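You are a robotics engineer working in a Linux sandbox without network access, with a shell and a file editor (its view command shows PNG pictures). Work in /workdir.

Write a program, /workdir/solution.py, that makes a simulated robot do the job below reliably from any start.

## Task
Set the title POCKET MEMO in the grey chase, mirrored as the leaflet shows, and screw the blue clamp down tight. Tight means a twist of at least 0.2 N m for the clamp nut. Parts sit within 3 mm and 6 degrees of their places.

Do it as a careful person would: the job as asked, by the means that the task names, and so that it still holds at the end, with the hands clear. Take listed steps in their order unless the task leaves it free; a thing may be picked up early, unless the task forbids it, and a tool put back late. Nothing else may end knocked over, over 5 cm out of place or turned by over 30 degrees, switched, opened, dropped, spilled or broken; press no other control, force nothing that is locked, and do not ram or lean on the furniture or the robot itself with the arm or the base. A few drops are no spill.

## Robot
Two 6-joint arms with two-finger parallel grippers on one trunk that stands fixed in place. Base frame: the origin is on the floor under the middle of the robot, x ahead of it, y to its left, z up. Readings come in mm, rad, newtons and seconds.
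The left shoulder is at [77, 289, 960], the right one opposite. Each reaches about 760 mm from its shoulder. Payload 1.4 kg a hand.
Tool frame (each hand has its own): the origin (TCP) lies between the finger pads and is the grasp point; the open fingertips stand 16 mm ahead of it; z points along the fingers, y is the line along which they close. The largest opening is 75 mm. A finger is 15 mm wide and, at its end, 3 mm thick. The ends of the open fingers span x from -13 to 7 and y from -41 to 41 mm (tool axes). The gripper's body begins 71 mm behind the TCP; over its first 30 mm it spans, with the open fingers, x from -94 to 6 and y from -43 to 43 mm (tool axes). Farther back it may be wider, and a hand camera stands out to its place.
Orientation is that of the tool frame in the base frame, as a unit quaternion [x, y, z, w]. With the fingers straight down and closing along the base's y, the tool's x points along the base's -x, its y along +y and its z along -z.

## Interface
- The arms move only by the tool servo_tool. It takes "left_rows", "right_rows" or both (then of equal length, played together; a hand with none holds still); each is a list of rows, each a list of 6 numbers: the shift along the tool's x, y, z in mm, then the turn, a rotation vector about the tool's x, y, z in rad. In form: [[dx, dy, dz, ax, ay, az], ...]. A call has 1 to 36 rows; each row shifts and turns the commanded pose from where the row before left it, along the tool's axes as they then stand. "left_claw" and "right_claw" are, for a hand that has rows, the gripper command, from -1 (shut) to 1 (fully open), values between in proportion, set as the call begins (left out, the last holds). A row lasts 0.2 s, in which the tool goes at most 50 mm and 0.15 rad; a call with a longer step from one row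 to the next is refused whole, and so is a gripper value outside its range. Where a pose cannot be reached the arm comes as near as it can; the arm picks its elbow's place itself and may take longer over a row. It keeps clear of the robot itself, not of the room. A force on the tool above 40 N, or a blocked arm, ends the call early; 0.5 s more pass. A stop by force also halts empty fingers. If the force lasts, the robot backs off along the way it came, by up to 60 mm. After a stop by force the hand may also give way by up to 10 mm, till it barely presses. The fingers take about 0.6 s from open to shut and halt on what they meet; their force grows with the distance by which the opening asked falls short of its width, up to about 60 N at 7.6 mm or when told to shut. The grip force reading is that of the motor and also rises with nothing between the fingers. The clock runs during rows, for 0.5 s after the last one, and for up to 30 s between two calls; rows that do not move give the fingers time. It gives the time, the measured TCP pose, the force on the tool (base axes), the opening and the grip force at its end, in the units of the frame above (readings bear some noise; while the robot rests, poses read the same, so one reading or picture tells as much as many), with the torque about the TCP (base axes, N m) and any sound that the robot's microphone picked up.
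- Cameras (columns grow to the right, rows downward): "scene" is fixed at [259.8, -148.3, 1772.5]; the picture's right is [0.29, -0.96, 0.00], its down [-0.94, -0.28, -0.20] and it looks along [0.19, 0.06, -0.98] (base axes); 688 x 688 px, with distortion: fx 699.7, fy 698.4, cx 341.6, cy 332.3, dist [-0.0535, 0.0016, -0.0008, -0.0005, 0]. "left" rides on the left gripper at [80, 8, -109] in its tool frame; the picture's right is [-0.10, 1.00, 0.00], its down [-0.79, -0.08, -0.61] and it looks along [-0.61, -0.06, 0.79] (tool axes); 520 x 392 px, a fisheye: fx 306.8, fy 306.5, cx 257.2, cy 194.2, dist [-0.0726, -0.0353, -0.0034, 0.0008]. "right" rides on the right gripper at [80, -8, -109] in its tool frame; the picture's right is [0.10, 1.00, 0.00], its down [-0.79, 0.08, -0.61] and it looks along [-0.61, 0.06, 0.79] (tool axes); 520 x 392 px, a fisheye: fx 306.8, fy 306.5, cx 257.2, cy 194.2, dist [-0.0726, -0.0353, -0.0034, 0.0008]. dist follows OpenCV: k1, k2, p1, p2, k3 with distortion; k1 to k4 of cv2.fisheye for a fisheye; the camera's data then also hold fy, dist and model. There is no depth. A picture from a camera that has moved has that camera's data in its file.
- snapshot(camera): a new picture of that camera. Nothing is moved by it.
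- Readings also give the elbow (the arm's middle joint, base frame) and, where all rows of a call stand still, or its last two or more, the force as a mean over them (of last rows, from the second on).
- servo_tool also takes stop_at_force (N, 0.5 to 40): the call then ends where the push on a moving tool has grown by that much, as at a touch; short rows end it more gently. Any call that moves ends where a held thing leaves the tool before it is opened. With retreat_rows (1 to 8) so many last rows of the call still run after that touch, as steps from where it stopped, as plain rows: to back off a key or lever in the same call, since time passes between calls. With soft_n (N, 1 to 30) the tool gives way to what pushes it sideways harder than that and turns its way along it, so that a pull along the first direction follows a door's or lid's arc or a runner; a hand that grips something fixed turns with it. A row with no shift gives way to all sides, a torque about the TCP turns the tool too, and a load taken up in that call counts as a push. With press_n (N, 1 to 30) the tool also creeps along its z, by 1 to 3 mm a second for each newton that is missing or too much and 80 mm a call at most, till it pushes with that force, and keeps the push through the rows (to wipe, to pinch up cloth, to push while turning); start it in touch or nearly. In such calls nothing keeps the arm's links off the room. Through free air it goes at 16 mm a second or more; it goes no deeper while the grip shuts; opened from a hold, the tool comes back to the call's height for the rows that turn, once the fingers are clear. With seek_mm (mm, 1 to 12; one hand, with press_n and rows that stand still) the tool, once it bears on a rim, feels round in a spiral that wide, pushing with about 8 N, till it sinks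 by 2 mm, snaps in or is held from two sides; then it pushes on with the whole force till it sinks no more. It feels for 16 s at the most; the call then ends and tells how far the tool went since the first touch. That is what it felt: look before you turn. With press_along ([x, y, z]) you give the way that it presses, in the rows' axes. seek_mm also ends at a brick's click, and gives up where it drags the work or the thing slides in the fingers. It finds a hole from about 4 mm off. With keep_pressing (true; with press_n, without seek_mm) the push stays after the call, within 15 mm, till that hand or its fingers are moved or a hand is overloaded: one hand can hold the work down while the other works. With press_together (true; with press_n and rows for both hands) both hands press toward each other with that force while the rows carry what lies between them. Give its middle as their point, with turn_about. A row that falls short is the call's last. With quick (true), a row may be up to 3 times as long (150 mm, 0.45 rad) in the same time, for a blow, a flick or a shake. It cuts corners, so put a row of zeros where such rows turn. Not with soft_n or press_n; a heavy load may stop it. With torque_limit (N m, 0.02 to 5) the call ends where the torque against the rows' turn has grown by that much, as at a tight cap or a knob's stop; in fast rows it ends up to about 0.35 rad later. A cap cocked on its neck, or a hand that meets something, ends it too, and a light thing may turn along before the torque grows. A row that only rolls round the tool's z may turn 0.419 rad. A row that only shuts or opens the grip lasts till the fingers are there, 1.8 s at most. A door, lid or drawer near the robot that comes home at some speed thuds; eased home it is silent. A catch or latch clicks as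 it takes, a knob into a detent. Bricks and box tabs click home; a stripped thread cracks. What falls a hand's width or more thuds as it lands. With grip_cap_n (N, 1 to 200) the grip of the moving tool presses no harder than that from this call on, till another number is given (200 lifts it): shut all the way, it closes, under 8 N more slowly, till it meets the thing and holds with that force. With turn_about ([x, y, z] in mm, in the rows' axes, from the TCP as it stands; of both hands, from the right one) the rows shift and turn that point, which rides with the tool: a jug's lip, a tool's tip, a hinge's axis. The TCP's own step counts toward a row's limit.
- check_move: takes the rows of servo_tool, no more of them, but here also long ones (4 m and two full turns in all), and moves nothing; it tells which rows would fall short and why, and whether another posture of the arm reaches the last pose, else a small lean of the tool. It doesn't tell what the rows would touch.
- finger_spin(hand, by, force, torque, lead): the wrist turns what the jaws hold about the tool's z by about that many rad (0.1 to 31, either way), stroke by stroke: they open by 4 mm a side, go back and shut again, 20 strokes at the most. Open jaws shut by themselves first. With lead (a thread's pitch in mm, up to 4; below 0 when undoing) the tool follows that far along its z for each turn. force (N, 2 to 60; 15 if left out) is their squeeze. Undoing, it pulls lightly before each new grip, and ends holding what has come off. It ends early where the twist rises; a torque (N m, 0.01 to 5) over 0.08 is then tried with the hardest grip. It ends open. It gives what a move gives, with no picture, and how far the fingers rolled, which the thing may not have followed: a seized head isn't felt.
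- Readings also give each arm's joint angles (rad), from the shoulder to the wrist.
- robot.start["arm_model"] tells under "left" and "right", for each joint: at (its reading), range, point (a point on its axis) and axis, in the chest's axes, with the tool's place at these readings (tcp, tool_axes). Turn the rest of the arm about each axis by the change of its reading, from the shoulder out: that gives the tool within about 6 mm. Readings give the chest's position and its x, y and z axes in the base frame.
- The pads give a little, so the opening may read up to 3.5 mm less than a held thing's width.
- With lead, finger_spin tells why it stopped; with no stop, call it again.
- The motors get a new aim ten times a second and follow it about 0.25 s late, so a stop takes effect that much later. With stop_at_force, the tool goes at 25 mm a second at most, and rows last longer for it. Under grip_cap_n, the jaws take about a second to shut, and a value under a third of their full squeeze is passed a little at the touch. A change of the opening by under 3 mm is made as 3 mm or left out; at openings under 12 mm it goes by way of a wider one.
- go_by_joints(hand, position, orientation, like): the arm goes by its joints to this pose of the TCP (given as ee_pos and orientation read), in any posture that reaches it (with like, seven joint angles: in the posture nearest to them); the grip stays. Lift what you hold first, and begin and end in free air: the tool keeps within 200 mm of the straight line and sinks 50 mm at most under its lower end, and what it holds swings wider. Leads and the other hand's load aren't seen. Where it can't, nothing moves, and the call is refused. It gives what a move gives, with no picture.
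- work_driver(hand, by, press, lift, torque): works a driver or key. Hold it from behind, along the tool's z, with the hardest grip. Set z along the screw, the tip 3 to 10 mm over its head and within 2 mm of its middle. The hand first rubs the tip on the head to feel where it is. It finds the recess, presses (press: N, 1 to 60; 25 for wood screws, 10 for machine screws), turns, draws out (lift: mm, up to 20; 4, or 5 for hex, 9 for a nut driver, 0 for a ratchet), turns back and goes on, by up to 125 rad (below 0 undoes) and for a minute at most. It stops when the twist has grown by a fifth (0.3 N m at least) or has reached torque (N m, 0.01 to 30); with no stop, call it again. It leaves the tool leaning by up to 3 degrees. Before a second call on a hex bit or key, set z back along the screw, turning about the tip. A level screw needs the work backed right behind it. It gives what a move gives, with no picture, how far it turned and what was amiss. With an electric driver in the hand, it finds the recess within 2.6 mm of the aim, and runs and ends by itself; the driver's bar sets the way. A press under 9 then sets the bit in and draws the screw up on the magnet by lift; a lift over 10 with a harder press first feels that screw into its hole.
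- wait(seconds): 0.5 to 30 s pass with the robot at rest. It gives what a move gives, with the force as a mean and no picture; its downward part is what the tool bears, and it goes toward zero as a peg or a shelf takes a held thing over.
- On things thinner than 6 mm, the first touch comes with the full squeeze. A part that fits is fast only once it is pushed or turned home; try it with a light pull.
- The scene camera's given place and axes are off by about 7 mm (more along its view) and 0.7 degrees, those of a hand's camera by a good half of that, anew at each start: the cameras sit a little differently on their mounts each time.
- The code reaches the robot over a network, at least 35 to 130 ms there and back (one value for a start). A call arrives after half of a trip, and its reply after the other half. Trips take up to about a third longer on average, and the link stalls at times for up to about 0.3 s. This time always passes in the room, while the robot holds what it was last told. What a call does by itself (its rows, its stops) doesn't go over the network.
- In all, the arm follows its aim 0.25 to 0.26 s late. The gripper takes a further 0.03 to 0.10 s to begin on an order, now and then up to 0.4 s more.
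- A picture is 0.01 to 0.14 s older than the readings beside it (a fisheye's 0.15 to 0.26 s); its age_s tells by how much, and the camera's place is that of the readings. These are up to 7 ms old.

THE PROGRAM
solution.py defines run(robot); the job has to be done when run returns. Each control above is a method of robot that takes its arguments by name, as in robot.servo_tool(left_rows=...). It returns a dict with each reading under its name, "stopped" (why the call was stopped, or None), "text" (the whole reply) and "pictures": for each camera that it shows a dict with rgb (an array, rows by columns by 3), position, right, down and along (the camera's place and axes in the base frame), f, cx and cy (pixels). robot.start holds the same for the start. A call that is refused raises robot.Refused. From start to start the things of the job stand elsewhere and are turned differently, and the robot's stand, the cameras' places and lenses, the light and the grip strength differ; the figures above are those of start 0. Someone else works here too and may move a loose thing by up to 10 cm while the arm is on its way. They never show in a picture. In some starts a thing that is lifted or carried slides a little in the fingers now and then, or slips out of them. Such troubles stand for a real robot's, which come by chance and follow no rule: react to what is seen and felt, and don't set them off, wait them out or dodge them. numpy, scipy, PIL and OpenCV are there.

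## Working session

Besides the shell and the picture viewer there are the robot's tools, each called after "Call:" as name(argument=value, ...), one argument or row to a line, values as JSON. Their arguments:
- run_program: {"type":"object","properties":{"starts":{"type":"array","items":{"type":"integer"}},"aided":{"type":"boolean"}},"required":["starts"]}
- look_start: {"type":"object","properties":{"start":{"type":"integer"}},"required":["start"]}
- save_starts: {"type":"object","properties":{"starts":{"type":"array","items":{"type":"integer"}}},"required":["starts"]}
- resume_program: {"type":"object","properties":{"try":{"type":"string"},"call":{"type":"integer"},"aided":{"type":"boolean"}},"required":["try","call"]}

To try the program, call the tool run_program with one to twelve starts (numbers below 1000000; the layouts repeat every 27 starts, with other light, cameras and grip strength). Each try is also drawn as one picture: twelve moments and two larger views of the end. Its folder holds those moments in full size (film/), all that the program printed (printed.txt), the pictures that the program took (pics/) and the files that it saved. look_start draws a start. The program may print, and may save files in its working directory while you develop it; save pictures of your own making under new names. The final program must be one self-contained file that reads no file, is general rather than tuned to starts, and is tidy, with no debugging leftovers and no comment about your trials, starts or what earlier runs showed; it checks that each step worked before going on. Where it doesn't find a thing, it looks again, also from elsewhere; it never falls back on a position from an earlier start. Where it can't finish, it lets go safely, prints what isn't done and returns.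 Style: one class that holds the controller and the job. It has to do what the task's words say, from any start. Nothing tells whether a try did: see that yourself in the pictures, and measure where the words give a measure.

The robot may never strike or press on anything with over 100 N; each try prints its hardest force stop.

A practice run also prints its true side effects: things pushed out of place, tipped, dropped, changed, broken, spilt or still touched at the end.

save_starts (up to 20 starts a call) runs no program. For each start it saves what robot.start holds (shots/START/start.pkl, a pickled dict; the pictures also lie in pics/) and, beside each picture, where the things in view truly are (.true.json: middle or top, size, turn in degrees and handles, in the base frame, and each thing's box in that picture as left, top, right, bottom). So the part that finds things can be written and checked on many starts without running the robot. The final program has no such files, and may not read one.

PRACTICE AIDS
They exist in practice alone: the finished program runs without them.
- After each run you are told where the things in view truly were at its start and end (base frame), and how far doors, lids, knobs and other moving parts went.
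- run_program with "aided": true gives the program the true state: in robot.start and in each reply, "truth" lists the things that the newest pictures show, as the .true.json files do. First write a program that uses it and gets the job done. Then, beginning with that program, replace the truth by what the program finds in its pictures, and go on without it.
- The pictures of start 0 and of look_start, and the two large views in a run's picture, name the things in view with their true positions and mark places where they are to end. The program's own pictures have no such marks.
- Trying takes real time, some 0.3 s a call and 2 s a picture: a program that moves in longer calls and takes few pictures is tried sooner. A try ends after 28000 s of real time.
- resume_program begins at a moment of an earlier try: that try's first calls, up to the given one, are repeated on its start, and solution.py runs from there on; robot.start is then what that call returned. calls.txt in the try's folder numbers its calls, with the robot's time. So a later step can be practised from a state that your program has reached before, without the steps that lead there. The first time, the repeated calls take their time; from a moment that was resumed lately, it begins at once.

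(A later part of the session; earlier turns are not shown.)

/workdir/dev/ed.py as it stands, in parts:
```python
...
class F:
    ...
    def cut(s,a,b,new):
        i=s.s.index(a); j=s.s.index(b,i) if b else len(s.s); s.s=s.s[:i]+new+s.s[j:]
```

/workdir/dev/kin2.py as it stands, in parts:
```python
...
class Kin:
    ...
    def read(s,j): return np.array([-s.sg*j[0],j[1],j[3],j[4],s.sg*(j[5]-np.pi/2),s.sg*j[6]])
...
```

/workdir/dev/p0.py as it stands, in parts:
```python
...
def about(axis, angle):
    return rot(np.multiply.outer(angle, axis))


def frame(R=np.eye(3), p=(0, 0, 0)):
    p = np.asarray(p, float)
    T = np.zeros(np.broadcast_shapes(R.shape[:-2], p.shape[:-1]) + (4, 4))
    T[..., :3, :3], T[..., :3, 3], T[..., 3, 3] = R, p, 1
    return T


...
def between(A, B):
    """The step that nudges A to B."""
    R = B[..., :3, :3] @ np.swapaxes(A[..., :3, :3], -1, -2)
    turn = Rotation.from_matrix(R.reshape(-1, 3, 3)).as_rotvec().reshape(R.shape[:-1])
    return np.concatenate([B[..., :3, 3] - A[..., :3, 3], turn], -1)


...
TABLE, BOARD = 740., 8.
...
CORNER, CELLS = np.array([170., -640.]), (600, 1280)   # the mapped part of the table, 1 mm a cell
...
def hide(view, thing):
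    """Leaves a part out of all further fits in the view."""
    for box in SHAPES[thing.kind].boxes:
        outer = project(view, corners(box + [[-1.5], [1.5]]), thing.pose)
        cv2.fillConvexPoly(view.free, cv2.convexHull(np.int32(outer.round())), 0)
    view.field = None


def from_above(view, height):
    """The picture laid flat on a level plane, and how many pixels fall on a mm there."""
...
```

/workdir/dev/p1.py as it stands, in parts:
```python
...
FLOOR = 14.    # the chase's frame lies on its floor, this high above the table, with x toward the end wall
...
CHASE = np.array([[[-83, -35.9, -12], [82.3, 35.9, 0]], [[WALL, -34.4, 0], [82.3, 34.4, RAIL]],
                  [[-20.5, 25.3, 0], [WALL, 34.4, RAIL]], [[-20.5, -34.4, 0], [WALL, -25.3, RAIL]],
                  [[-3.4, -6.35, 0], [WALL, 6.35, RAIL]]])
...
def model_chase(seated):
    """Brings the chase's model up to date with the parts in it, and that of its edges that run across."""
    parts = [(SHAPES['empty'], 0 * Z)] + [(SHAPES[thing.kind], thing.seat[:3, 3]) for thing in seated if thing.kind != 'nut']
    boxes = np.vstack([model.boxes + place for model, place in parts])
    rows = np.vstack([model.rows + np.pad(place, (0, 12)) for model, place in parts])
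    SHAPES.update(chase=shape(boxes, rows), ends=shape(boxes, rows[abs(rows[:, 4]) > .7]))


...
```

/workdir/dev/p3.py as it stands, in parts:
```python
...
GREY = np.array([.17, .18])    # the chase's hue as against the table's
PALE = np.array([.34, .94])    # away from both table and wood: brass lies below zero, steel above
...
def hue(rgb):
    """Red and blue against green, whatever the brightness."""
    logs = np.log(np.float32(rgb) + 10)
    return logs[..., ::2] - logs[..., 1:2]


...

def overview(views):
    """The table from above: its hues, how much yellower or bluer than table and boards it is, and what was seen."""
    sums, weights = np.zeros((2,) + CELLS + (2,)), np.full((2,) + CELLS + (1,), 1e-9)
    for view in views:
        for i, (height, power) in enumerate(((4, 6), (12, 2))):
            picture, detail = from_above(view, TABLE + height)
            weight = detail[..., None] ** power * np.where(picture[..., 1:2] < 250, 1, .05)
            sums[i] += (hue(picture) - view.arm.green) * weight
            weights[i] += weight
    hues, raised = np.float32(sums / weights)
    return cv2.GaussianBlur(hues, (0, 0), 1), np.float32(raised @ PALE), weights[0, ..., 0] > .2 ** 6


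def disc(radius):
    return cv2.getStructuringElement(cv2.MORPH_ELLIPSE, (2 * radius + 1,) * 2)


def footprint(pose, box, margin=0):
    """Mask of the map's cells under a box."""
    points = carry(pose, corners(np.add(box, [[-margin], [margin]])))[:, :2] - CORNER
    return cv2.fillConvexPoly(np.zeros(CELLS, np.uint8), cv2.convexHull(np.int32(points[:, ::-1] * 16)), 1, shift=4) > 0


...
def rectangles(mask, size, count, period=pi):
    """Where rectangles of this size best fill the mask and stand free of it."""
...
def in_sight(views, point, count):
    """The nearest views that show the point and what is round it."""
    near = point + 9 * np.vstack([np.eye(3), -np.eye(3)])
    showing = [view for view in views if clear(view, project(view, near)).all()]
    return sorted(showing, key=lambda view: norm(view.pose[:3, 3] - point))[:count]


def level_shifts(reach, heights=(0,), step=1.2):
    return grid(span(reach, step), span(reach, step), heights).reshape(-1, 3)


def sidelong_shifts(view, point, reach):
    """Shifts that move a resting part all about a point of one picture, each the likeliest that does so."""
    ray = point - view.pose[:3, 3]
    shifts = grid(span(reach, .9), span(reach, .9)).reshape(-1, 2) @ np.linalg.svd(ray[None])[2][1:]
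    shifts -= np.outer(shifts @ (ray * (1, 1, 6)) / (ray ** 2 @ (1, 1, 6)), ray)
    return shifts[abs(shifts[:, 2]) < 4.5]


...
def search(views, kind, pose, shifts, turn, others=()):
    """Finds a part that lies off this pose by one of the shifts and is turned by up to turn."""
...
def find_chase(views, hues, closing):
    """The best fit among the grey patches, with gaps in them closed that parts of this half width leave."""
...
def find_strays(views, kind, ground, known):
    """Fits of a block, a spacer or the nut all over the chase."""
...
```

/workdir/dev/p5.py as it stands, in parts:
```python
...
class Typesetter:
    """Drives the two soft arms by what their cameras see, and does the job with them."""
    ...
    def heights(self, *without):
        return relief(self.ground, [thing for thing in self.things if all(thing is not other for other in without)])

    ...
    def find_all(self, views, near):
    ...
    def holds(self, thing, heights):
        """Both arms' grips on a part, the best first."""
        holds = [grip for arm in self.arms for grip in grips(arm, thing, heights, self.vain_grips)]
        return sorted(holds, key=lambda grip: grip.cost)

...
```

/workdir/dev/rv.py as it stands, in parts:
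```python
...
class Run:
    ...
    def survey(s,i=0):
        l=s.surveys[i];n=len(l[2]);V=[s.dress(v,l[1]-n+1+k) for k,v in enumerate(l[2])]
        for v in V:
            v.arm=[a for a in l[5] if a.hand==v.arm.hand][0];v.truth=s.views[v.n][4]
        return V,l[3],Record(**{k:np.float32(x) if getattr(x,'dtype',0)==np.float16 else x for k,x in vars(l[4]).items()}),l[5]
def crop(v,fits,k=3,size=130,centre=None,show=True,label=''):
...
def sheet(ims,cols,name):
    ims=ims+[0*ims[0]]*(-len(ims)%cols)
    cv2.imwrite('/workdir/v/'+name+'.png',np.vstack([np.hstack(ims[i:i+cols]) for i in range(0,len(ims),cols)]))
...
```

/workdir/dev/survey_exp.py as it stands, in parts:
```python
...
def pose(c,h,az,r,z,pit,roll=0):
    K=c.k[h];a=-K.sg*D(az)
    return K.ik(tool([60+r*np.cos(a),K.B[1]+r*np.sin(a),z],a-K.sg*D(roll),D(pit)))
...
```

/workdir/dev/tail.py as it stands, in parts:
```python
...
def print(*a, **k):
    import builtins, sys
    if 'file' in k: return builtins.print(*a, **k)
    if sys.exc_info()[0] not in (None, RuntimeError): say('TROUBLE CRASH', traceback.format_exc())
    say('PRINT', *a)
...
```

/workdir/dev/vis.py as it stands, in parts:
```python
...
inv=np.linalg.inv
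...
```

```bash
cd /workdir/dev; cat rv.py; python3 rv.py 033_start185 129 130 131 132 133 134 135 -c 4 2>&1 | tail -3
```

```text
"""offline access to a dev run: R=Run('011_start108'); R.view(n) ; python rv.py run n n n [-z zoom] [-f]"""
import sys,glob,pickle,os,re
for _p in ('p0','p1','p2','p3','p4','p5'):
    exec(compile(open(f'/workdir/dev/{_p}.py').read(),_p,'exec'))
from vis import big,dots
model_chase([])
np.set_printoptions(precision=2,suppress=True,linewidth=200)
class Run:
    def __init__(s,name):
        s.dir=glob.glob('/workdir/runs/'+name+'*')[-1] if not name.startswith('/') else name
        s.log=pickle.load(open(s.dir+'/log.pkl','rb'))
        s.files=sorted([f for f in glob.glob(s.dir+'/pics/*.png') if not os.path.basename(f).startswith('000_')],key=lambda f:int(os.path.basename(f).split('_')[0]))
        s.views={l[1]:l for l in s.log if l[0]=='view'}
        s.fits={}
        for l in s.log:
            if l[0]=='fit': s.fits.setdefault(l[1],[]).append(l[2])
        s.surveys=[l for l in s.log if l[0]=='survey']
    def dress(s,v,n):
        v.rgb=np.ascontiguousarray(cv2.imread(s.files[n-1])[:,:,::-1]);v.tone=toned(v.rgb);v.field=None;v.n=n;v.ground=None
        v.free=np.ones(v.rgb.shape[:2],np.float32);v.tool=v.pose@inv(v.arm.mount);v.free=free_pixels(v,v.tool,v.arm.opening,3);return v
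    def view(s,n):
        v=s.dress(Record(**vars(s.views[n][2])),n);v.things=s.views[n][3];v.truth=s.views[n][4]
        S=[l for l in s.surveys if l[1]<n]
        if S: v.ground=Record(**{k:np.float32(x) if getattr(x,'dtype',0)==np.float16 else x for k,x in vars(S[-1][4]).items()})
        return v
    def survey(s,i=0):
        l=s.surveys[i];n=len(l[2]);V=[s.dress(v,l[1]-n+1+k) for k,v in enumerate(l[2])]
        for v in V:
            v.arm=[a for a in l[5] if a.hand==v.arm.hand][0];v.truth=s.views[v.n][4]
        return V,l[3],Record(**{k:np.float32(x) if getattr(x,'dtype',0)==np.float16 else x for k,x in vars(l[4]).items()}),l[5]
def crop(v,fits,k=3,size=130,centre=None,show=True,label=''):
    im=big(v.rgb,k)
    for f,col in zip(fits,[(0,0,255),(0,255,0),(255,0,0),(255,255,0)]*4):
        if show: dots(im,edges_in_view(v,f.kind,f.pose)[1],k,col)
    if size:
        c=project(v,(fits[0].pose[:3,3] if centre is None else centre)[None])[0] if fits or centre is not None else np.array([260,170])
        x,y=np.clip(c-size/2,0,(520-size,392-size)).astype(int)*k
        im=im[y:y+size*k,x:x+size*k].copy()
    cv2.putText(im,label,(3,14),0,.5,(255,255,255),1,cv2.LINE_AA);return im
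def sheet(ims,cols,name):
    ims=ims+[0*ims[0]]*(-len(ims)%cols)
    cv2.imwrite('/workdir/v/'+name+'.png',np.vstack([np.hstack(ims[i:i+cols]) for i in range(0,len(ims),cols)]))
if __name__=='__main__':
    import argparse
    a=argparse.ArgumentParser();a.add_argument('run');a.add_argument('n',nargs='+',type=int);a.add_argument('-k',type=int,default=3);a.add_argument('-s',type=int,default=110);a.add_argument('-c',type=int,default=4);a.add_argument('-p',action='store_true');a=a.parse_args()
    R=Run(a.run);ims=[]
    for n in a.n:
        v=R.view(n);F=sorted(R.fits.get(n,[]),key=lambda f:f.kind=='chase');ims.append(crop(v,F,a.k,a.s,show=not a.p,label='%d %s'%(n,' '.join('%s %.2f'%(f.kind,f.score) for f in F))))
    sheet(ims,min(a.c,len(ims)),'r')
```

View /workdir/v/r.png

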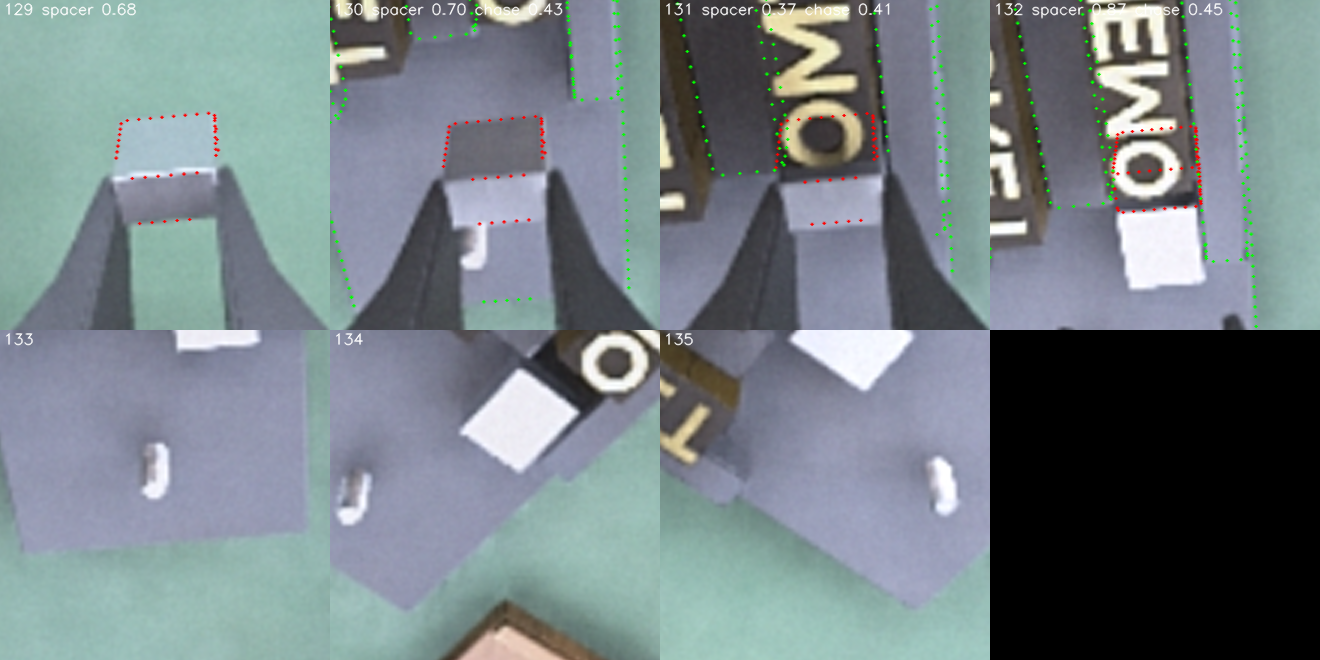

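```bash
cd /workdir/dev; cat > a.py <<'E'
from rv import *
R=Run('033_start185');V,things,g,arms=R.survey(1)
chase=things[0];g.chase=chase
seated=[t for t in things if t.seat is not None];model_chase(seated)
near=[R.view(n) for n in (133,134,135)]
for view in near:
    view.ground=g
    fit = search([view], 'chase', chase.pose, sidelong_shifts(view, chase.pose[:3, 3], 6), radians(2));print(fit.score,between(fit.pose,chase.pose))
    view.pose = chase.pose @ inv(fit.pose) @ view.pose
    for thing in things[1:]: hide(view, thing)
F=find_strays(near,'spacer',g,things[:-1])
for f in sorted(F,key=lambda f:-f.score)[:8]: print(round(f.score,2),f.count,(inv(chase.pose)@f.pose)[:3,3],f.pose[2,:3])
T=chase.pose@frame(about(Y,pi/2),(-19,-15,4.5))
f=search(near,'spacer',T,level_shifts(4),.1,things[:-1]);print(f.score,f.count,(inv(chase.pose)@f.pose)[:3,3])
F=sorted(F,key=lambda f:-f.score)[:1]+[f]
sheet([crop(v,F,4,110) for v in near],3,'r')
sheet([np.uint8(v.rgb[...,::-1]*(.4+.6*v.free[...,None])) for v in near],3,'s')
E
python3 a.py
cat > e.py <<'E'
from rv import *
for name in ('033_start173','032_start20','033_start182','033_start185'):
    V,things,g,arms=Run(name).survey(0)
    for a in arms:
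        P=np.array([v.rgb[::4,::4] for v in V if v.arm is a]).reshape(-1,3)
        print(name,a.hand,np.percentile(P,[50,90,99,99.9],axis=0).tolist())
E
python3 e.py
```

```text
0.3880932445484351 [-2.05  0.57 -0.15 -0.01  0.01  0.  ]
0.366729505812264 [-2.94  0.38  0.52  0.02 -0.    0.  ]
0.35886096154443076 [-0.83  1.36  0.36 -0.01  0.01 -0.  ]
0.47281889461460613 179 [-17.77 -15.77   4.81]
033_start173 left [[139.0, 151.0, 134.0], [219.0, 221.0, 224.0], [234.0, 237.0, 243.0], [238.0, 240.0, 247.0]]
033_start173 right [[157.0, 159.0, 143.0], [235.0, 217.0, 205.0], [255.0, 243.0, 244.0], [255.0, 255.0, 255.0]]
032_start20 left [[133.0, 129.0, 117.0], [203.0, 202.0, 189.0], [222.0, 214.0, 203.0], [227.0, 217.0, 209.0]]
032_start20 right [[139.0, 142.0, 138.0], [223.0, 230.0, 222.0], [251.0, 249.0, 242.0], [255.0, 255.0, 255.0]]
033_start182 left [[141.0, 159.0, 151.0], [214.0, 208.0, 203.0], [246.0, 236.0, 242.0], [255.0, 248.0, 255.0]]
033_start182 right [[142.0, 151.0, 148.0], [194.0, 206.0, 199.0], [253.0, 230.0, 227.0], [255.0, 243.0, 246.0]]
033_start185 left [[131.0, 153.0, 146.0], [209.0, 200.0, 202.0], [243.0, 240.0, 250.0], [255.0, 254.0, 255.0]]
033_start185 right [[138.0, 162.0, 156.0], [204.0, 204.0, 198.0], [239.0, 227.0, 235.0], [248.0, 241.0, 251.0]]
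```

View /workdir/v/r.png

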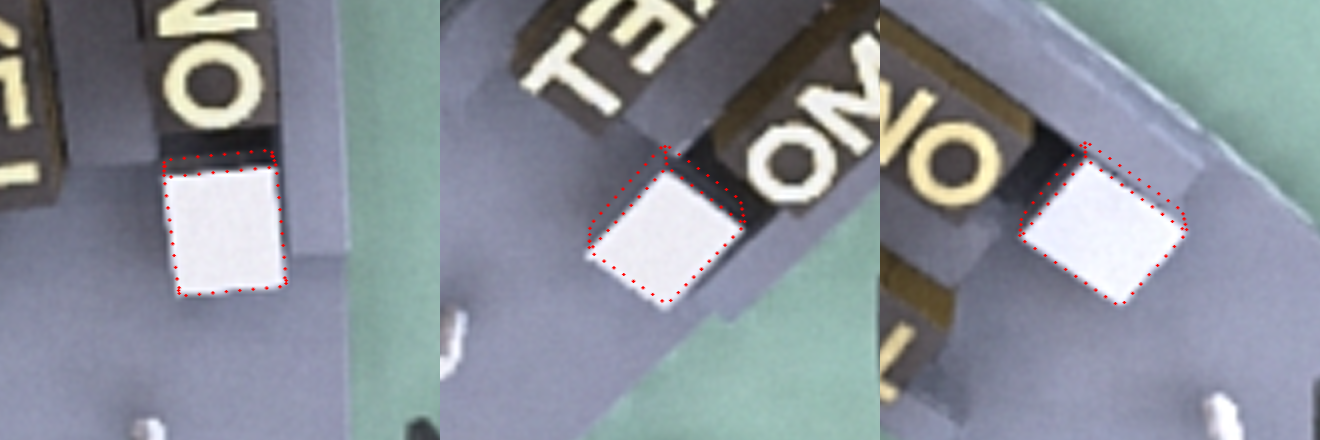

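```bash
cd /workdir/dev; cat >> a.py <<'E'
s=Typesetter.__new__(Typesetter);s.things=things[:-1];s.ground=g;s.arms=arms;s.vain_grips=[];s.chase=chase;s.setter=arms[0]
def tryit(kind,R,p):
    t=Record(kind=kind,pose=chase.pose@frame(R,p),seat=None,nick=0,known=True);s.things=things[:-1]+[t]
    H=s.holds(t,s.heights(t));print(kind,p,len(H),[(h.arm.hand,round(h.cost,1),h.opening,(inv(t.pose)@h.tool)[:3,3].round(),round(np.degrees(h.pitch))) for h in H[:3]])
tryit('spacer',about(Y,-pi/2),(-17.7,-15.8,4.5))
tryit('spacer',about(Y,-pi/2),(-15,-15.8,4.5))
tryit('spacer',about(Y,-pi/2),(-22,-15.8,4.5))
tryit('spacer',about(Y,-pi/2),(-30,-12,4.5))
tryit('spacer',about(Y,-pi/2),(-40,-5,4.5))
tryit('spacer',np.eye(3),(-10,-15.8,10))
tryit('spacer',np.eye(3),(-.4,-15.8,10))
E
python3 a.py; grep -l "find_all" /workdir/runs/03*/dev.txt | wc -l; grep -h "TROUBLE" /workdir/runs/02[6-9]*/dev.txt /workdir/runs/03*/dev.txt | sed 's/.*TROUBLE //; s/ lastfit.*//; s/row [0-9]* ([a-z]* hand)//' | sort | uniq -c | sort -rn | head -40
```

```text
0.3880932445484351 [-2.05  0.57 -0.15 -0.01  0.01  0.  ]
0.366729505812264 [-2.94  0.38  0.52  0.02 -0.    0.  ]
0.35886096154443076 [-0.83  1.36  0.36 -0.01  0.01 -0.  ]
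0.47281889461460613 179 [-17.77 -15.77   4.81]
spacer (-17.7, -15.8, 4.5) 0 []
spacer (-15, -15.8, 4.5) 0 []
spacer (-22, -15.8, 4.5) 1 [('right', np.float64(16.7), np.float64(29.0), array([13., 13.,  3.]), 45)]
spacer (-30, -12, 4.5) 9 [('left', np.float64(4.3), np.float64(38.8), array([14., -1., -3.]), 3), ('left', np.float64(4.8), np.float64(35.0), array([14., -7., -3.]), 39), ('right', np.float64(5.4), np.float64(29.0), array([15.,  5., -3.]), 27)]
spacer (-40, -5, 4.5) 11 [('left', np.float64(2.5), np.float64(38.8), array([14., -0., -3.]), 3), ('right', np.float64(3.2), np.float64(38.8), array([15., -0., -8.]), 27), ('left', np.float64(3.2), np.float64(42.0), array([14., -7., -3.]), 39)]
spacer (-10, -15.8, 10) 3 [('left', np.float64(4.4), np.float64(31.8), array([-1., -0., 20.]), -3), ('right', np.float64(4.9), np.float64(31.8), array([ 4., -0., 20.]), 21), ('right', np.float64(7.9), np.float64(38.8), array([-3.,  1., 20.]), 3)]
spacer (-0.4, -15.8, 10) 0 []
30
     20 stopped in : the held thing left the tool; the commanded pose is now the measured one
     13 the block is not where it was
     10 CRASH Traceback (most recent call last):
      9 the chase can't be brought within reach
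      8 the chase is not where it was
      6 the C is not where it was
      5 the hand doesn't get to the block
      5 no spacer is in sight
      5 no hand gets at the block
      5 no hand gets at the E
      5 an arm has not followed its way
      4 there is no room for the clamp
      4 the O doesn't come to hand
      4 no hand gets at the P
      4 no T is in sight
      4 no C is in sight
      3 the nut is not where it was
      3 the hand doesn't get to the K
      3 the T doesn't come to hand
      3 no hand gets at the spacer
      3 a place is out of reach
      2 the spacer is not in its seat
      2 the fingers have missed the P
      2 the T is not where it was
      2 the P is not in its seat
      2 the M is not where it was
      2 the E is not where it was
      2 stopped in : the arm was blocked (arm near the robot's body); the commanded pose is now the measured one
      2 no E is in sight
      2 a block turns out to be O
      1 the spacer is not where it was
      1 the hand doesn't get to the T
      1 the hand doesn't get to the P
      1 the hand doesn't get to the O
      1 the fingers have missed the nut
      1 the fingers have missed the C
      1 the O is not where it was
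      1 the M is not in its seat
      1 the K is not where it was
      1 the K has slipped out of the fingers
```

```bash
cd /workdir/dev; cat mkres.py; cat > e.py <<'E'
import re,glob,collections
rows=[]
for f in sorted(glob.glob('/workdir/runs/03[1-3]*/dev.txt')):
    L=open(f).read().split('\n');kind=None;seq=[]
    for i,l in enumerate(L):
        m=re.search(r'fill (\w+) ====',l)
        if m: kind=m.group(1);seq=[]
        if ' take ' in l: seq=[]
        m=re.search(r'check_grip (\S+) w(\S+) at \[(.*?)\] pitch (\S+)',l)
        if m: seq.append(([float(x) for x in m.group(3).split()],float(m.group(4))))
        if ('confirm' in l or 'not in its seat' in l) and seq and kind not in('nut','clamp'):
            rows.append((f[14:26],kind,seq,l[l.find('OFF'):][:24] if 'OFF' in l else 'FAIL'));seq=[]
print(len(rows))
for r in rows:
    z0=18.7 if r[1]=='spacer' else 17.2
    if max(s[0][2] for s in r[2])>z0+2.8 or max(abs(s[1]) for s in r[2])>6 or r[3]=='FAIL': print(r[0],r[1],[(s[0][0],round(s[0][2]-z0,1),s[1]) for s in r[2]],r[3])
E
python3 e.py
```

```text
"""mkres.py RUN PIC : writes x5.py that restores the state after picture PIC (a confirm picture or a survey's end)"""
from rv import *
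import zlib,base64
R=Run(sys.argv[1]);n=int(sys.argv[2])
nxt=R.views[n+1][3]
S=[l for l in R.surveys if l[1]<=n][-1]
arms={a.hand:a for a in S[5]}
for k in range(S[1]+1,n+1): a=R.views[k][2].arm;arms[a.hand]=a
blob=base64.b64encode(zlib.compress(pickle.dumps((nxt,S[4],list(arms.values())))))
open('x5.py','w').write('''
import zlib, base64
def DEV(me):
    things, ground, arms = pickle.loads(zlib.decompress(base64.b64decode(%r)))
    me.things, me.chase, me.surveys = things, things[0], 1
    me.ground = Record(**{k: np.float64(x) if getattr(x, 'dtype', 0) == np.float16 else x for k, x in vars(ground).items()}); me.ground.chase = me.chase
    for t in me.seated(): t.seat = frame(p=t.seat[:3, 3])
    model_chase(me.seated())
    for arm, old in zip(me.arms, arms):
        for k in ('errors', 'learnt', 'doubt', 'mount', 'given', 'green', 'leads'): setattr(arm, k, getattr(old, k))
    me.setter = min(me.arms, key=lambda arm: awkwardness(arm, me.chase.pose))
    real = Typesetter.survey
    def skip(s): Typesetter.survey = real
    Typesetter.survey = skip
    me.work()
'''%blob)
300
031_start12/ spacer [(5.9, 1.0, -1.1), (3.8, 4.9, -1.4), (6.0, 6.9, 2.5)] OFF [-1.6 -1.5 0.1|0.0 0
031_start5/d spacer [(5.7, 1.1, 0.0), (3.6, 3.0, -0.3), (3.6, 3.0, -0.3)] OFF [-2.6 -1.1 0.2|0.0 0
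033_start171 E [(2.6, 2.9, -0.2), (2.7, 2.8, -0.0)] OFF [-2.0 0.8 0.3|0.0 0.
033_start185 spacer [(4.9, 0.5, -0.3), (2.8, 4.4, -1.0)] OFF [-1.5 -0.2 0.2|0.0 0
033_start185 spacer [(3.3, 1.8, -1.0), (2.2, 4.0, -0.9), (2.3, 5.4, -4.7)] FAIL
```

```bash
cd /workdir/dev; for f in /workdir/runs/02[6-9]*/dev.txt /workdir/runs/03*/dev.txt; do grep -B3 "SAYS servo_tool  stopped.*held thing left" $f | sed "s|^|${f:14:12} |" | cut -c1-170; done | grep -v "^.* --$" | tail -90
```

```text
027_start19/    85 p025   track P 0.65/122 (477.5 -65.4 752.1 y-130.3 t0.1) T:letter p [-1.5  2.4 -0.1] y-131 t0
027_start19/    87 p025   glide miss [1.0 -1.9 3.7|-0.4 -0.2 -0.1]
027_start19/    88 p026   track P 0.65/122 (476.5 -64.7 751.1 y-130.6 t0.3) T:letter p [-0.5  1.7  0.9] y-131 t0
027_start19/    91 p026   SAYS servo_tool  stopped in row 8 (left hand): the held thing left the tool; the commanded pose is now the measured one
027_start19/   855 p150   glide miss [0.6 -0.0 0.8|-0.0 -0.1 0.0]
027_start19/   856 p150   glide miss [-0.5 -0.0 0.0|-0.0 -0.1 -0.1]
027_start19/   858 p151   track O 0.63/126 (488.7 33.4 751.6 y-74.9 t0.4) T:letter o [0.3 0.6 0.4] y-74 t0
027_start19/   861 p151   SAYS servo_tool  stopped in row 8 (left hand): the held thing left the tool; the commanded pose is now the measured one
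029_start0/d   397 p075   track C 0.61/115 (324.2 -195.7 751.1 y90.8 t0.1) T:letter c [-0.2  1.7  0.9] y91 t0
029_start0/d   400 p075  glide miss [0.3 -0.1 0.2|-0.1 0.2 0.0] load 0.4
029_start0/d   401 p076  check_grip 0.68/65 w15.8 at [ 2.1  0.  16.7] pitch 0.2 T:letter c [-0.2  2.1  0.4] y92 t0
029_start0/d   404 p076  SAYS servo_tool  stopped in row 13 (right hand): the held thing left the tool; the commanded pose is now the measured one
029_start0/d  1008 p198   track T 0.59/114 (468.6 29.5 751.4 y120.9 t0.0) T:letter t [1.4 1.5 0.6] y121 t0
029_start0/d  1011 p198   glide miss [0.1 -1.2 -0.7|-0.4 0.2 -0.2]
029_start0/d  1013 p199   track T 0.55/114 (467.6 29.8 751.2 y120.8 t0.0) T:letter t [2.4 1.2 0.8] y121 t0
029_start0/d  1016 p199   SAYS servo_tool  stopped in row 8 (right hand): the held thing left the tool; the commanded pose is now the measured one
029_start0/d  1417 p268   track E 0.62/134 (325.4 -200.6 751.1 y116.9 t0.2) T:letter e [-0.4  1.6  0.9] y117 t0
029_start0/d  1421 p268  glide miss [-0.6 0.0 0.5|0.1 -0.1 0.0] load 0.4
029_start0/d  1422 p269  check_grip 0.69/78 w15.6 at [ 2.5 -0.  17.9] pitch 0.3 T:letter e [-0.5  2.   0.4] y117 t0
029_start0/d  1424 p269  SAYS servo_tool  stopped in row 8 (right hand): the held thing left the tool; the commanded pose is now the measured one
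029_start12/  1896 p391    track block 0.55/76 (323.5 -197.2 751.5 y-86.1 t0.1) T:letter o [1.5 1.2 0.5] y94 t180
029_start12/  1898 p391    glide miss [1.0 -0.7 0.3|-0.0 -0.4 -0.1]
029_start12/  1899 p392    track block 0.46/76 (323.5 -197.3 751.6 y-88.5 t0.1) T:letter o [1.5 1.3 0.4] y94 t180
029_start12/  1902 p392    SAYS servo_tool  stopped in row 7 (right hand): the held thing left the tool; the commanded pose is now the measured one
029_start12/  2526 p526    track block 0.58/77 (324.4 -197.6 751.5 y-87.3 t0.2) T:letter o [0.6 1.6 0.5] y94 t180
029_start12/  2529 p526    glide miss [-0.5 -0.6 0.0|-0.3 0.2 0.1]
029_start12/  2530 p527    track block 0.57/76 (324.4 -197.1 751.5 y-85.2 t0.2) T:letter o [0.6 1.1 0.5] y94 t180
029_start12/  2533 p527    SAYS servo_tool  stopped in row 7 (right hand): the held thing left the tool; the commanded pose is now the measured one
029_start22/   696 p131   track E 0.70/134 (435.4 -278.1 751.0 y-121.5 t0.1) T:letter e [ 0.6 -1.9  1. ] y-122 t0
029_start22/   699 p131  glide miss [0.9 0.1 0.5|0.0 -0.1 0.0] load 0.4
029_start22/   700 p132  check_grip 0.68/74 w15.7 at [ 2.4  0.1 17.1] pitch 0.1 T:letter e [-0.2 -1.6 -0.6] y-122 t0
029_start22/   703 p132  SAYS servo_tool  stopped in row 10 (right hand): the held thing left the tool; the commanded pose is now the measured one
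029_start22/  1580 p301  glide miss [1.2 -0.1 1.2|-0.1 -0.4 0.0] load 0.4
029_start22/  1581 p302  check_grip 0.55/74 w16.0 at [ 1.1 -0.2 15. ] pitch -30.9 T:letter o [ 2.1  0.1 -0.6] y-160 t1
029_start22/  1581 p302  put (293.3 -245.2 764.9 y113.1 t33.2)
029_start22/  1583 p302   SAYS servo_tool  stopped in row 6 (left hand): the held thing left the tool; the commanded pose is now the measured one
031_start17/   369 p067   track K 0.63/124 (350.1 -230.1 751.8 y-60.2 t0.3) T:letter k [1.9 2.1 0.2] y-61 t0
031_start17/   372 p067  glide miss [-1.0 0.3 1.9|0.0 -0.1 -0.1] load 0.4
031_start17/   373 p068  check_grip 0.71/77 w15.7 at [ 3.7 -0.  17.5] pitch -0.9 T:letter k [ 1.   1.9 -2.2] y-60 t0
031_start17/   376 p068  SAYS servo_tool  stopped in row 11 (right hand): the held thing left the tool; the commanded pose is now the measured one
032_start2/d   265 p051  glide miss [0.7 0.1 0.3|0.1 -0.3 -0.2] load 0.4
032_start2/d   267 p052  check_grip 0.72/56 w11.8 at [ 0.9  0.  15.4] pitch 2.3 T:letter c [ 0.3 -0.4  0.8] y-23 t0
032_start2/d   267 p052  put (353.4 -196.9 767.0 y148.0 t2.9)
032_start2/d   270 p052   SAYS servo_tool  stopped in row 9 (right hand): the held thing left the tool; the commanded pose is now the measured one
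032_start2/d   876 p159   track M 0.67/149 (349.5 -192.8 751.6 y-138.8 t0.1) T:letter m [-0.5 -1.2  0.4] y-139 t0
032_start2/d   880 p159  glide miss [1.4 0.3 -0.1|0.0 -0.1 -0.0] load 0.4
032_start2/d   881 p160  check_grip 0.69/96 w16.0 at [ 2.1  0.  17. ] pitch 0.2 T:letter m [-0.5 -0.3 -1.1] y-138 t0
032_start2/d   883 p160  SAYS servo_tool  stopped in row 9 (right hand): the held thing left the tool; the commanded pose is now the measured one
032_start20/   246 p045  check_grip 0.71/72 w16.0 at [ 1.4 -0.2 15.2] pitch -22.1 T:letter o [-0.9  1.3 -0.7] y19 t0
032_start20/   246 p045  put (324.6 256.1 766.3 y83.8 t21.0)
032_start20/   253 p046   check_grip 0.39/72 w16.0 at [ 0.9 -0.2 16.1] pitch -22.8 T:letter o [ 1.1  2.1 -0.2] y-96 t0
032_start20/   255 p046    SAYS servo_tool  stopped in row 8 (left hand): the held thing left the tool; the commanded pose is now the measured one
032_start20/   401 p077  glide miss [1.4 -0.0 0.7|-0.1 -0.3 0.3] load 0.4
032_start20/   402 p078  check_grip 0.72/38 w13.0 at [ 3.1 -0.1 16.8] pitch -48.4 T:letter o [ 2.   1.7 -0.5] y43 t0
032_start20/   402 p078  put (347.8 271.2 766.1 y-115.2 t45.0)
032_start20/   407 p078   SAYS servo_tool  stopped in row 20 (left hand): the held thing left the tool; the commanded pose is now the measured one
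032_start20/   879 p166   track K 0.53/125 (357.4 193.8 752.0 y-0.4 t0.4) T:letter k [ 0.6  1.2 -0. ] y-2 t0
032_start20/   881 p166   glide miss [1.2 -0.5 0.4|-0.1 -0.2 -0.1]
032_start20/   882 p167   track K 0.42/111 (356.4 194.5 752.0 y-2.8 t0.2) T:letter k [1.6 0.5 0. ] y-2 t0
032_start20/   886 p167   SAYS servo_tool  stopped in row 8 (left hand): the held thing left the tool; the commanded pose is now the measured one
032_start22/   468 p086  glide miss [-0.5 -1.0 0.0|-0.2 -0.1 -0.1] load 0.4
032_start22/   469 p087  check_grip 0.69/36 w16.0 at [ 4.5 -0.3 14.3] pitch -48.3 T:letter c [ 1.3 -1.5 -0.8] y104 t0
032_start22/   469 p087  put (323.6 230.9 765.2 y95.2 t45.0)
032_start22/   473 p087   SAYS servo_tool  stopped in row 15 (left hand): the held thing left the tool; the commanded pose is now the measured one
032_start22/   632 p122   track C 0.69/107 (322.1 252.1 751.0 y84.5 t0.1) T:letter c [-0.1 -0.1  1. ] y84 t0
032_start22/   635 p122  glide miss [-0.1 -0.0 1.3|0.1 0.1 -0.1] load 0.4
032_start22/   636 p123  check_grip 0.69/69 w15.7 at [ 3.  -0.2 17.1] pitch 0.1 T:letter c [0.5 0.  0.6] y85 t0
032_start22/   639 p123  SAYS servo_tool  stopped in row 10 (left hand): the held thing left the tool; the commanded pose is now the measured one
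032_start22/  1152 p208   track M 0.67/149 (370.9 -167.4 759.8 y-85.4 t0.1) T:letter m [ 3.1 -0.6  0.2] y-86 t0
032_start22/  1154 p208   glide miss [-0.8 -0.5 2.4|-0.1 0.2 0.2]
032_start22/  1155 p209   track M 0.56/96 (370.8 -166.9 759.5 y-86.5 t0.1) T:letter m [ 3.2 -1.1  0.5] y-86 t0
032_start22/  1158 p209   SAYS servo_tool  stopped in row 8 (left hand): the held thing left the tool; the commanded pose is now the measured one
033_start171   406 p070  glide miss [-1.5 -0.4 0.4|-0.1 0.0 -0.1] load 0.4
033_start171   408 p071  check_grip 0.46/73 w15.7 at [ 3.5  0.  18.4] pitch -36.6 T:letter e [ 0.4  3.5 -1.1] y111 t0
033_start171   408 p071  put (321.4 204.4 768.2 y106.9 t38.8)
033_start171   411 p071   SAYS servo_tool  stopped in row 8 (left hand): the held thing left the tool; the commanded pose is now the measured one
033_start171   754 p132  glide miss [0.7 -0.4 -0.9|-0.2 0.0 0.2] load 0.4
033_start171   756 p133  check_grip 0.63/35 w15.1 at [ 2.2 -0.  16.8] pitch -43.6 T:letter m [ 2.5  4.5 -1.5] y-3 t0
033_start171   756 p133  put (346.1 189.3 766.6 y-130.8 t39.1)
033_start171   759 p133   SAYS servo_tool  stopped in row 11 (left hand): the held thing left the tool; the commanded pose is now the measured one
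```

```bash
cd /workdir/dev; cat > e.py <<'E'
from rv import *
ims=[]
for name in sys.argv[1:]:
    V,things,g,arms=Run(name).survey(0)
    hues,odd,seen=overview(V)
    sums=np.zeros(CELLS);w=np.full(CELLS,1e-9)
    for v in V:
        p,d=from_above(v,TABLE+4);sums+=p[...,1]*d**6;w+=d**6
    light=cv2.GaussianBlur(np.float32(sums/w),(0,0),1)
    green=(norm(hues,axis=2)<.17)&seen
    rough=cv2.morphologyEx(light,cv2.MORPH_GRADIENT,disc(5))
    glare=(light>190)&(rough<14)
    grown=ndimage.binary_propagation(glare&(norm(hues,axis=2)<.08),mask=glare)
    im=cv2.cvtColor(np.uint8(light),cv2.COLOR_GRAY2BGR);im[grown,0]=0;im[~green,1]//=2
    ims.append(cv2.resize(im[::-1,::-1],None,fx=.55,fy=.55,interpolation=cv2.INTER_AREA))
sheet(ims,2,'r')
E
python3 e.py 033_start173 032_start20 033_start182 033_start185 033_start168 033_start171
```

```text
(no output)
```

View /workdir/v/r.png

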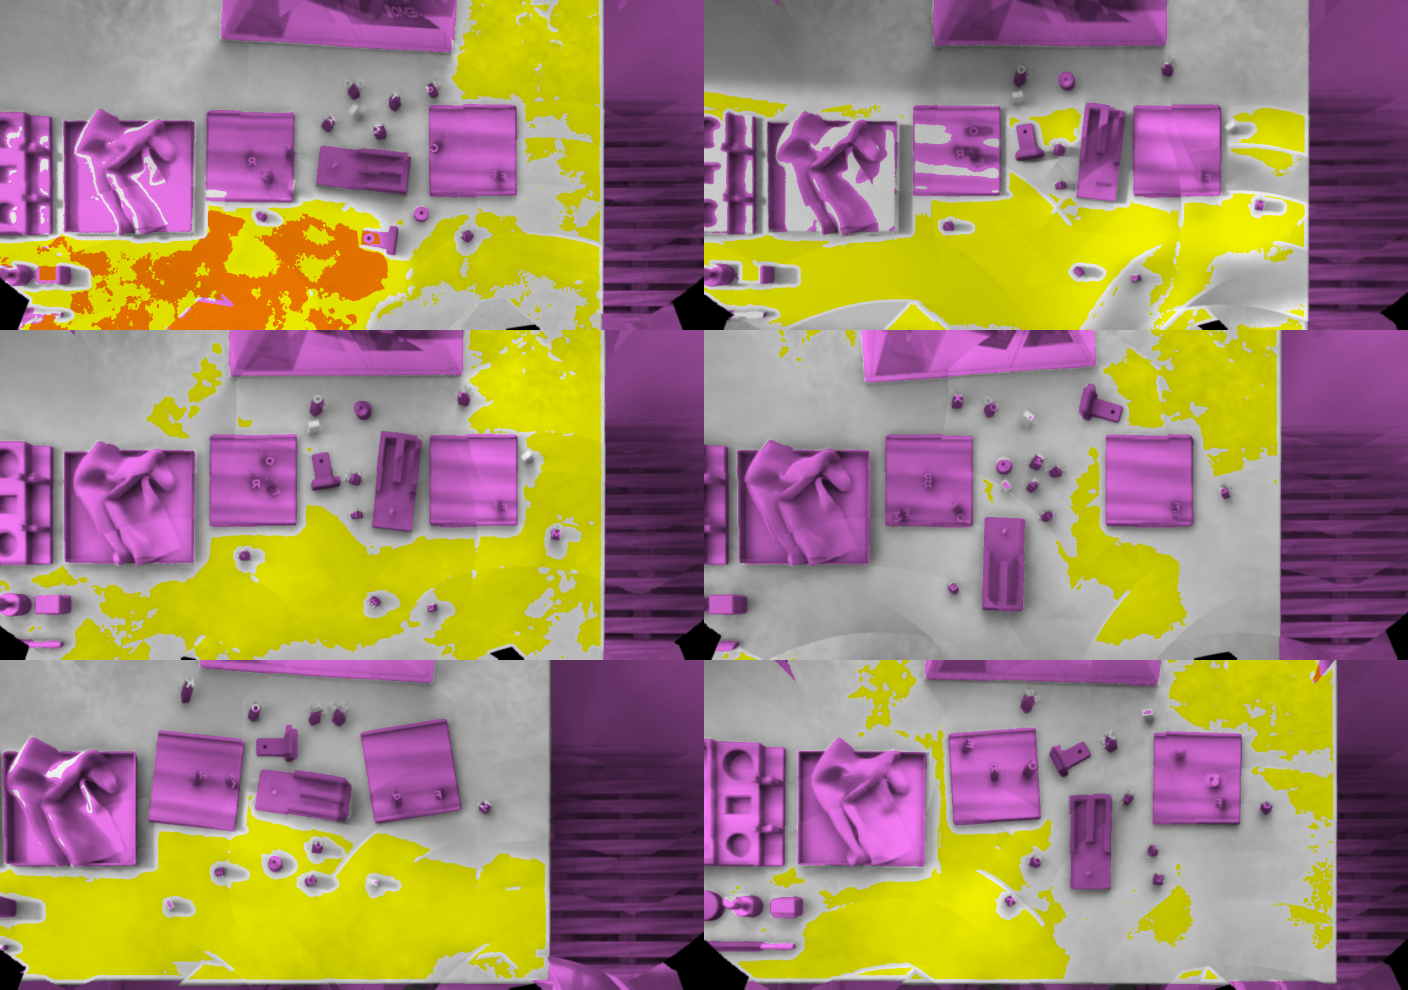

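```bash
cd /workdir/dev; cat ed.py; cp -r /workdir/dev /workdir/dev_bak_033 2>/dev/null; rm -rf /workdir/dev_bak_033/maps; cat > a.py <<'E'
from ed import F
with F('p3.py') as f:
    f.cut('def overview(views):','def disc(radius):','''def overview(views):
    """The table from above: its hues, how much yellower or bluer than table and boards it is, and what was seen."""
    sums, weights = np.zeros((2,) + CELLS + (3,)), np.full((2,) + CELLS + (1,), 1e-9)
    for view in views:
        for i, (height, power) in enumerate(((4, 6), (12, 2))):
            picture, detail = from_above(view, TABLE + height)
            weight = detail[..., None] ** power * np.where(picture[..., 1:2] < 250, 1, .05)
            sums[i] += np.dstack([hue(picture) - view.arm.green, picture[..., 1]]) * weight
            weights[i] += weight
    low, raised = np.float32(sums / weights)
    low = cv2.GaussianBlur(low, (0, 0), 1)
    hues = np.where(glare(low[..., :2], low[..., 2])[..., None], 0, low[..., :2])
    return hues, np.float32(raised[..., :2] @ PALE), weights[0, ..., 0] > .2 ** 6


def glare(hues, brightness):
    """Where the table's green fades into white without an edge between."""
    plain = (brightness > 190) & (cv2.morphologyEx(brightness, cv2.MORPH_GRADIENT, disc(5)) < 14) & (norm(hues, axis=2) < .26)
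    return ndimage.binary_propagation(plain & (norm(hues, axis=2) < .08), mask=plain)


''')
E
python3 a.py; sed -n '/^def overview/,/^def footprint/p' p3.py; cat > e.py <<'E'
from rv import *
ims=[]
for name in sys.argv[1:]:
    V,things,g,arms=Run(name).survey(0)
    for v in V: v.ground=None
    model_chase([]);s=Typesetter.__new__(Typesetter);s.things,s.chase,s.phantoms=[],None,[];s.find_all(V,[]);g=s.ground;print(name,len(s.things))
    sums=np.zeros(CELLS+(3,));w=np.full(CELLS+(1,),1e-9)
    for v in V:
        p,d=from_above(v,TABLE+4);sums+=p*d[...,None]**6;w+=d[...,None]**6
    a=np.uint8(sums/w)[...,::-1].copy()
    for m,c in ((g.bare,(0,255,0)),(g.height>12,(0,0,255)),(g.clutter,(255,0,0))):
        cv2.drawContours(a,cv2.findContours(np.uint8(m),cv2.RETR_LIST,cv2.CHAIN_APPROX_NONE)[0],-1,c,2)
    ims.append(cv2.resize(a[::-1,::-1],None,fx=.55,fy=.55,interpolation=cv2.INTER_AREA))
sheet(ims,2,'r')
E
python3 e.py 033_start173 032_start20 033_start168 033_start183
```

```text
"""tiny editor: with F('p5.py') as f: f.rep(a,b); f.cut(a,b,new)"""
class F:
    def __init__(s,n): s.n='/workdir/dev/'+n; s.s=open(s.n).read()
    def __enter__(s): return s
    def __exit__(s,e,*a):
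        if e is None: open(s.n,'w').write(s.s)
    def rep(s,a,b,every=False):
        assert s.s.count(a)==1 or every and a in s.s,(s.s.count(a),a)
        s.s=s.s.replace(a,b)
    def cut(s,a,b,new):
        i=s.s.index(a); j=s.s.index(b,i) if b else len(s.s); s.s=s.s[:i]+new+s.s[j:]
def overview(views):
    """The table from above: its hues, how much yellower or bluer than table and boards it is, and what was seen."""
    sums, weights = np.zeros((2,) + CELLS + (3,)), np.full((2,) + CELLS + (1,), 1e-9)
    for view in views:
        for i, (height, power) in enumerate(((4, 6), (12, 2))):
            picture, detail = from_above(view, TABLE + height)
            weight = detail[..., None] ** power * np.where(picture[..., 1:2] < 250, 1, .05)
            sums[i] += np.dstack([hue(picture) - view.arm.green, picture[..., 1]]) * weight
            weights[i] += weight
    low, raised = np.float32(sums / weights)
    low = cv2.GaussianBlur(low, (0, 0), 1)
    hues = np.where(glare(low[..., :2], low[..., 2])[..., None], 0, low[..., :2])
    return hues, np.float32(raised[..., :2] @ PALE), weights[0, ..., 0] > .2 ** 6


def glare(hues, brightness):
    """Where the table's green fades into white without an edge between."""
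    plain = (brightness > 190) & (cv2.morphologyEx(brightness, cv2.MORPH_GRADIENT, disc(5)) < 14) & (norm(hues, axis=2) < .26)
    return ndimage.binary_propagation(plain & (norm(hues, axis=2) < .08), mask=plain)


def disc(radius):
    return cv2.getStructuringElement(cv2.MORPH_ELLIPSE, (2 * radius + 1,) * 2)


def footprint(pose, box, margin=0):
033_start173 17
032_start20 17
033_start168 17
033_start183 17
```

View /workdir/v/r.png

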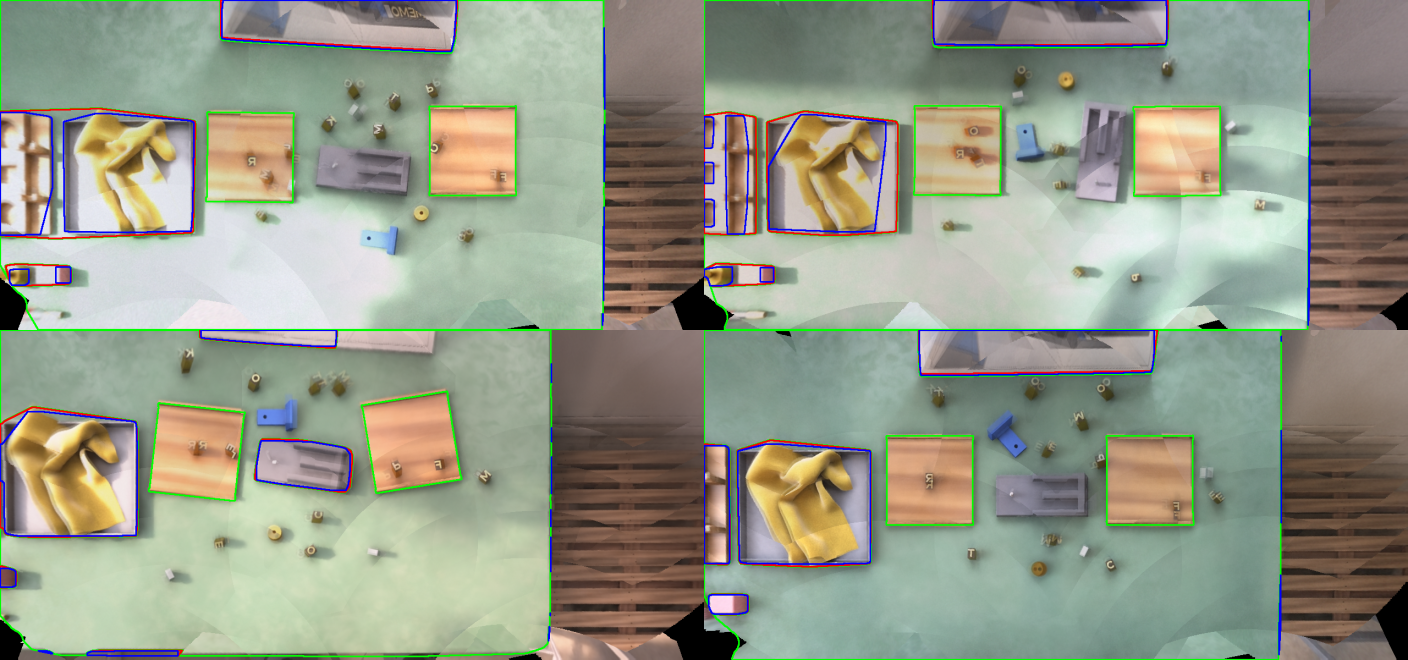

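```bash
cd /workdir/dev; cat > e.py <<'E'
from rv import *
for name in sys.argv[1:]:
  R=Run(name)
  for i in range(min(2,len(R.surveys))):
    V,things,g,arms=R.survey(i)
    tr=[u for v in V for u in v.truth if u['name']=='type chase'][0];c=np.array(tr['centre'])
    if any(t.seat is not None for t in things): continue
    for v in V: v.ground=None
    model_chase([]);hues,odd,seen=overview(V)
    T=frame(about(Z,radians(tr['yaw'])),[*c[:2],TABLE+FLOOR]);m=footprint(T,CHASE[0],-6)
    print(name,i,c,'hue',np.percentile(hues[m],[10,50,90],axis=0).round(2).tolist(),'grey share %.2f'%(norm(hues-GREY,axis=2)<.12)[m].mean())
    grey=np.uint8(norm(hues - GREY, axis=2) < .12)
    f=find_chase(V,hues,0)
    print('   ',[p[:2,3].round().tolist() for p in rectangles(grey, CHASE[0, 1, :2] * 2, 5)],'best %.2f/%d'%(f.score,f.count),f.pose[:3,3],'true %.2f'%search(in_sight(V,c,4),'chase',T,level_shifts(3,(-2,0)),.03).score)
E
python3 e.py 033_start168 033_start173 033_start171 033_start164 032_start20 031_start25
```

```text
033_start168 0 [519.  87. 755.] hue [[0.18, 0.16], [0.19, 0.18], [0.2, 0.2]] grey share 1.00
    [[766.0, -70.0], [768.0, 12.0], [522.0, 422.0], [520.0, 88.0], [428.0, 638.0]] best 0.28/1377 [772.26 -68.16 752.96] true 0.53
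033_start168 1 [519.  87. 755.] hue [[0.18, 0.17], [0.19, 0.19], [0.2, 0.21]] grey share 1.00
    [[768.0, 68.0], [524.0, 422.0], [520.0, 88.0], [762.0, -70.0], [470.0, 616.0]] best 0.58/1889 [519.88  88.73 752.23] true 0.58
033_start173 0 [457. -21. 755.] hue [[0.16, 0.17], [0.17, 0.18], [0.18, 0.18]] grey share 1.00
    [[460.0, -22.0], [768.0, 202.0], [426.0, 320.0], [406.0, 484.0], [712.0, -106.0]] best 0.51/1785 [457.74 -21.1  752.6 ] true 0.51
033_start171 0 [435. -62. 755.] hue [[0.17, 0.17], [0.17, 0.18], [0.18, 0.19]] grey share 1.00
    [[768.0, 156.0], [436.0, -64.0], [458.0, 436.0], [522.0, 262.0], [762.0, -110.0]] best 0.53/1814 [435.58 -65.33 752.7 ] true 0.53
033_start164 0 [391.  71. 755.] hue [[0.17, 0.18], [0.18, 0.19], [0.19, 0.19]] grey share 1.00
    [[392.0, 72.0], [768.0, 82.0], [522.0, 316.0], [474.0, 490.0], [766.0, -150.0]] best 0.47/1815 [391.52  71.56 752.56] true 0.47
032_start20 0 [488. -82. 755.] hue [[0.17, 0.14], [0.18, 0.16], [0.19, 0.18]] grey share 1.00
    [[488.0, -82.0], [768.0, 188.0], [768.0, -168.0], [468.0, 312.0], [396.0, 494.0]] best 0.47/1650 [487.37 -82.39 752.59] true 0.47
031_start25 0 [449. 109. 755.] hue [[0.19, 0.16], [0.19, 0.17], [0.2, 0.18]] grey share 1.00
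    [[450.0, 108.0], [768.0, -34.0], [470.0, 474.0]] best 0.49/1601 [447.66 110.7  752.75] true 0.41
```

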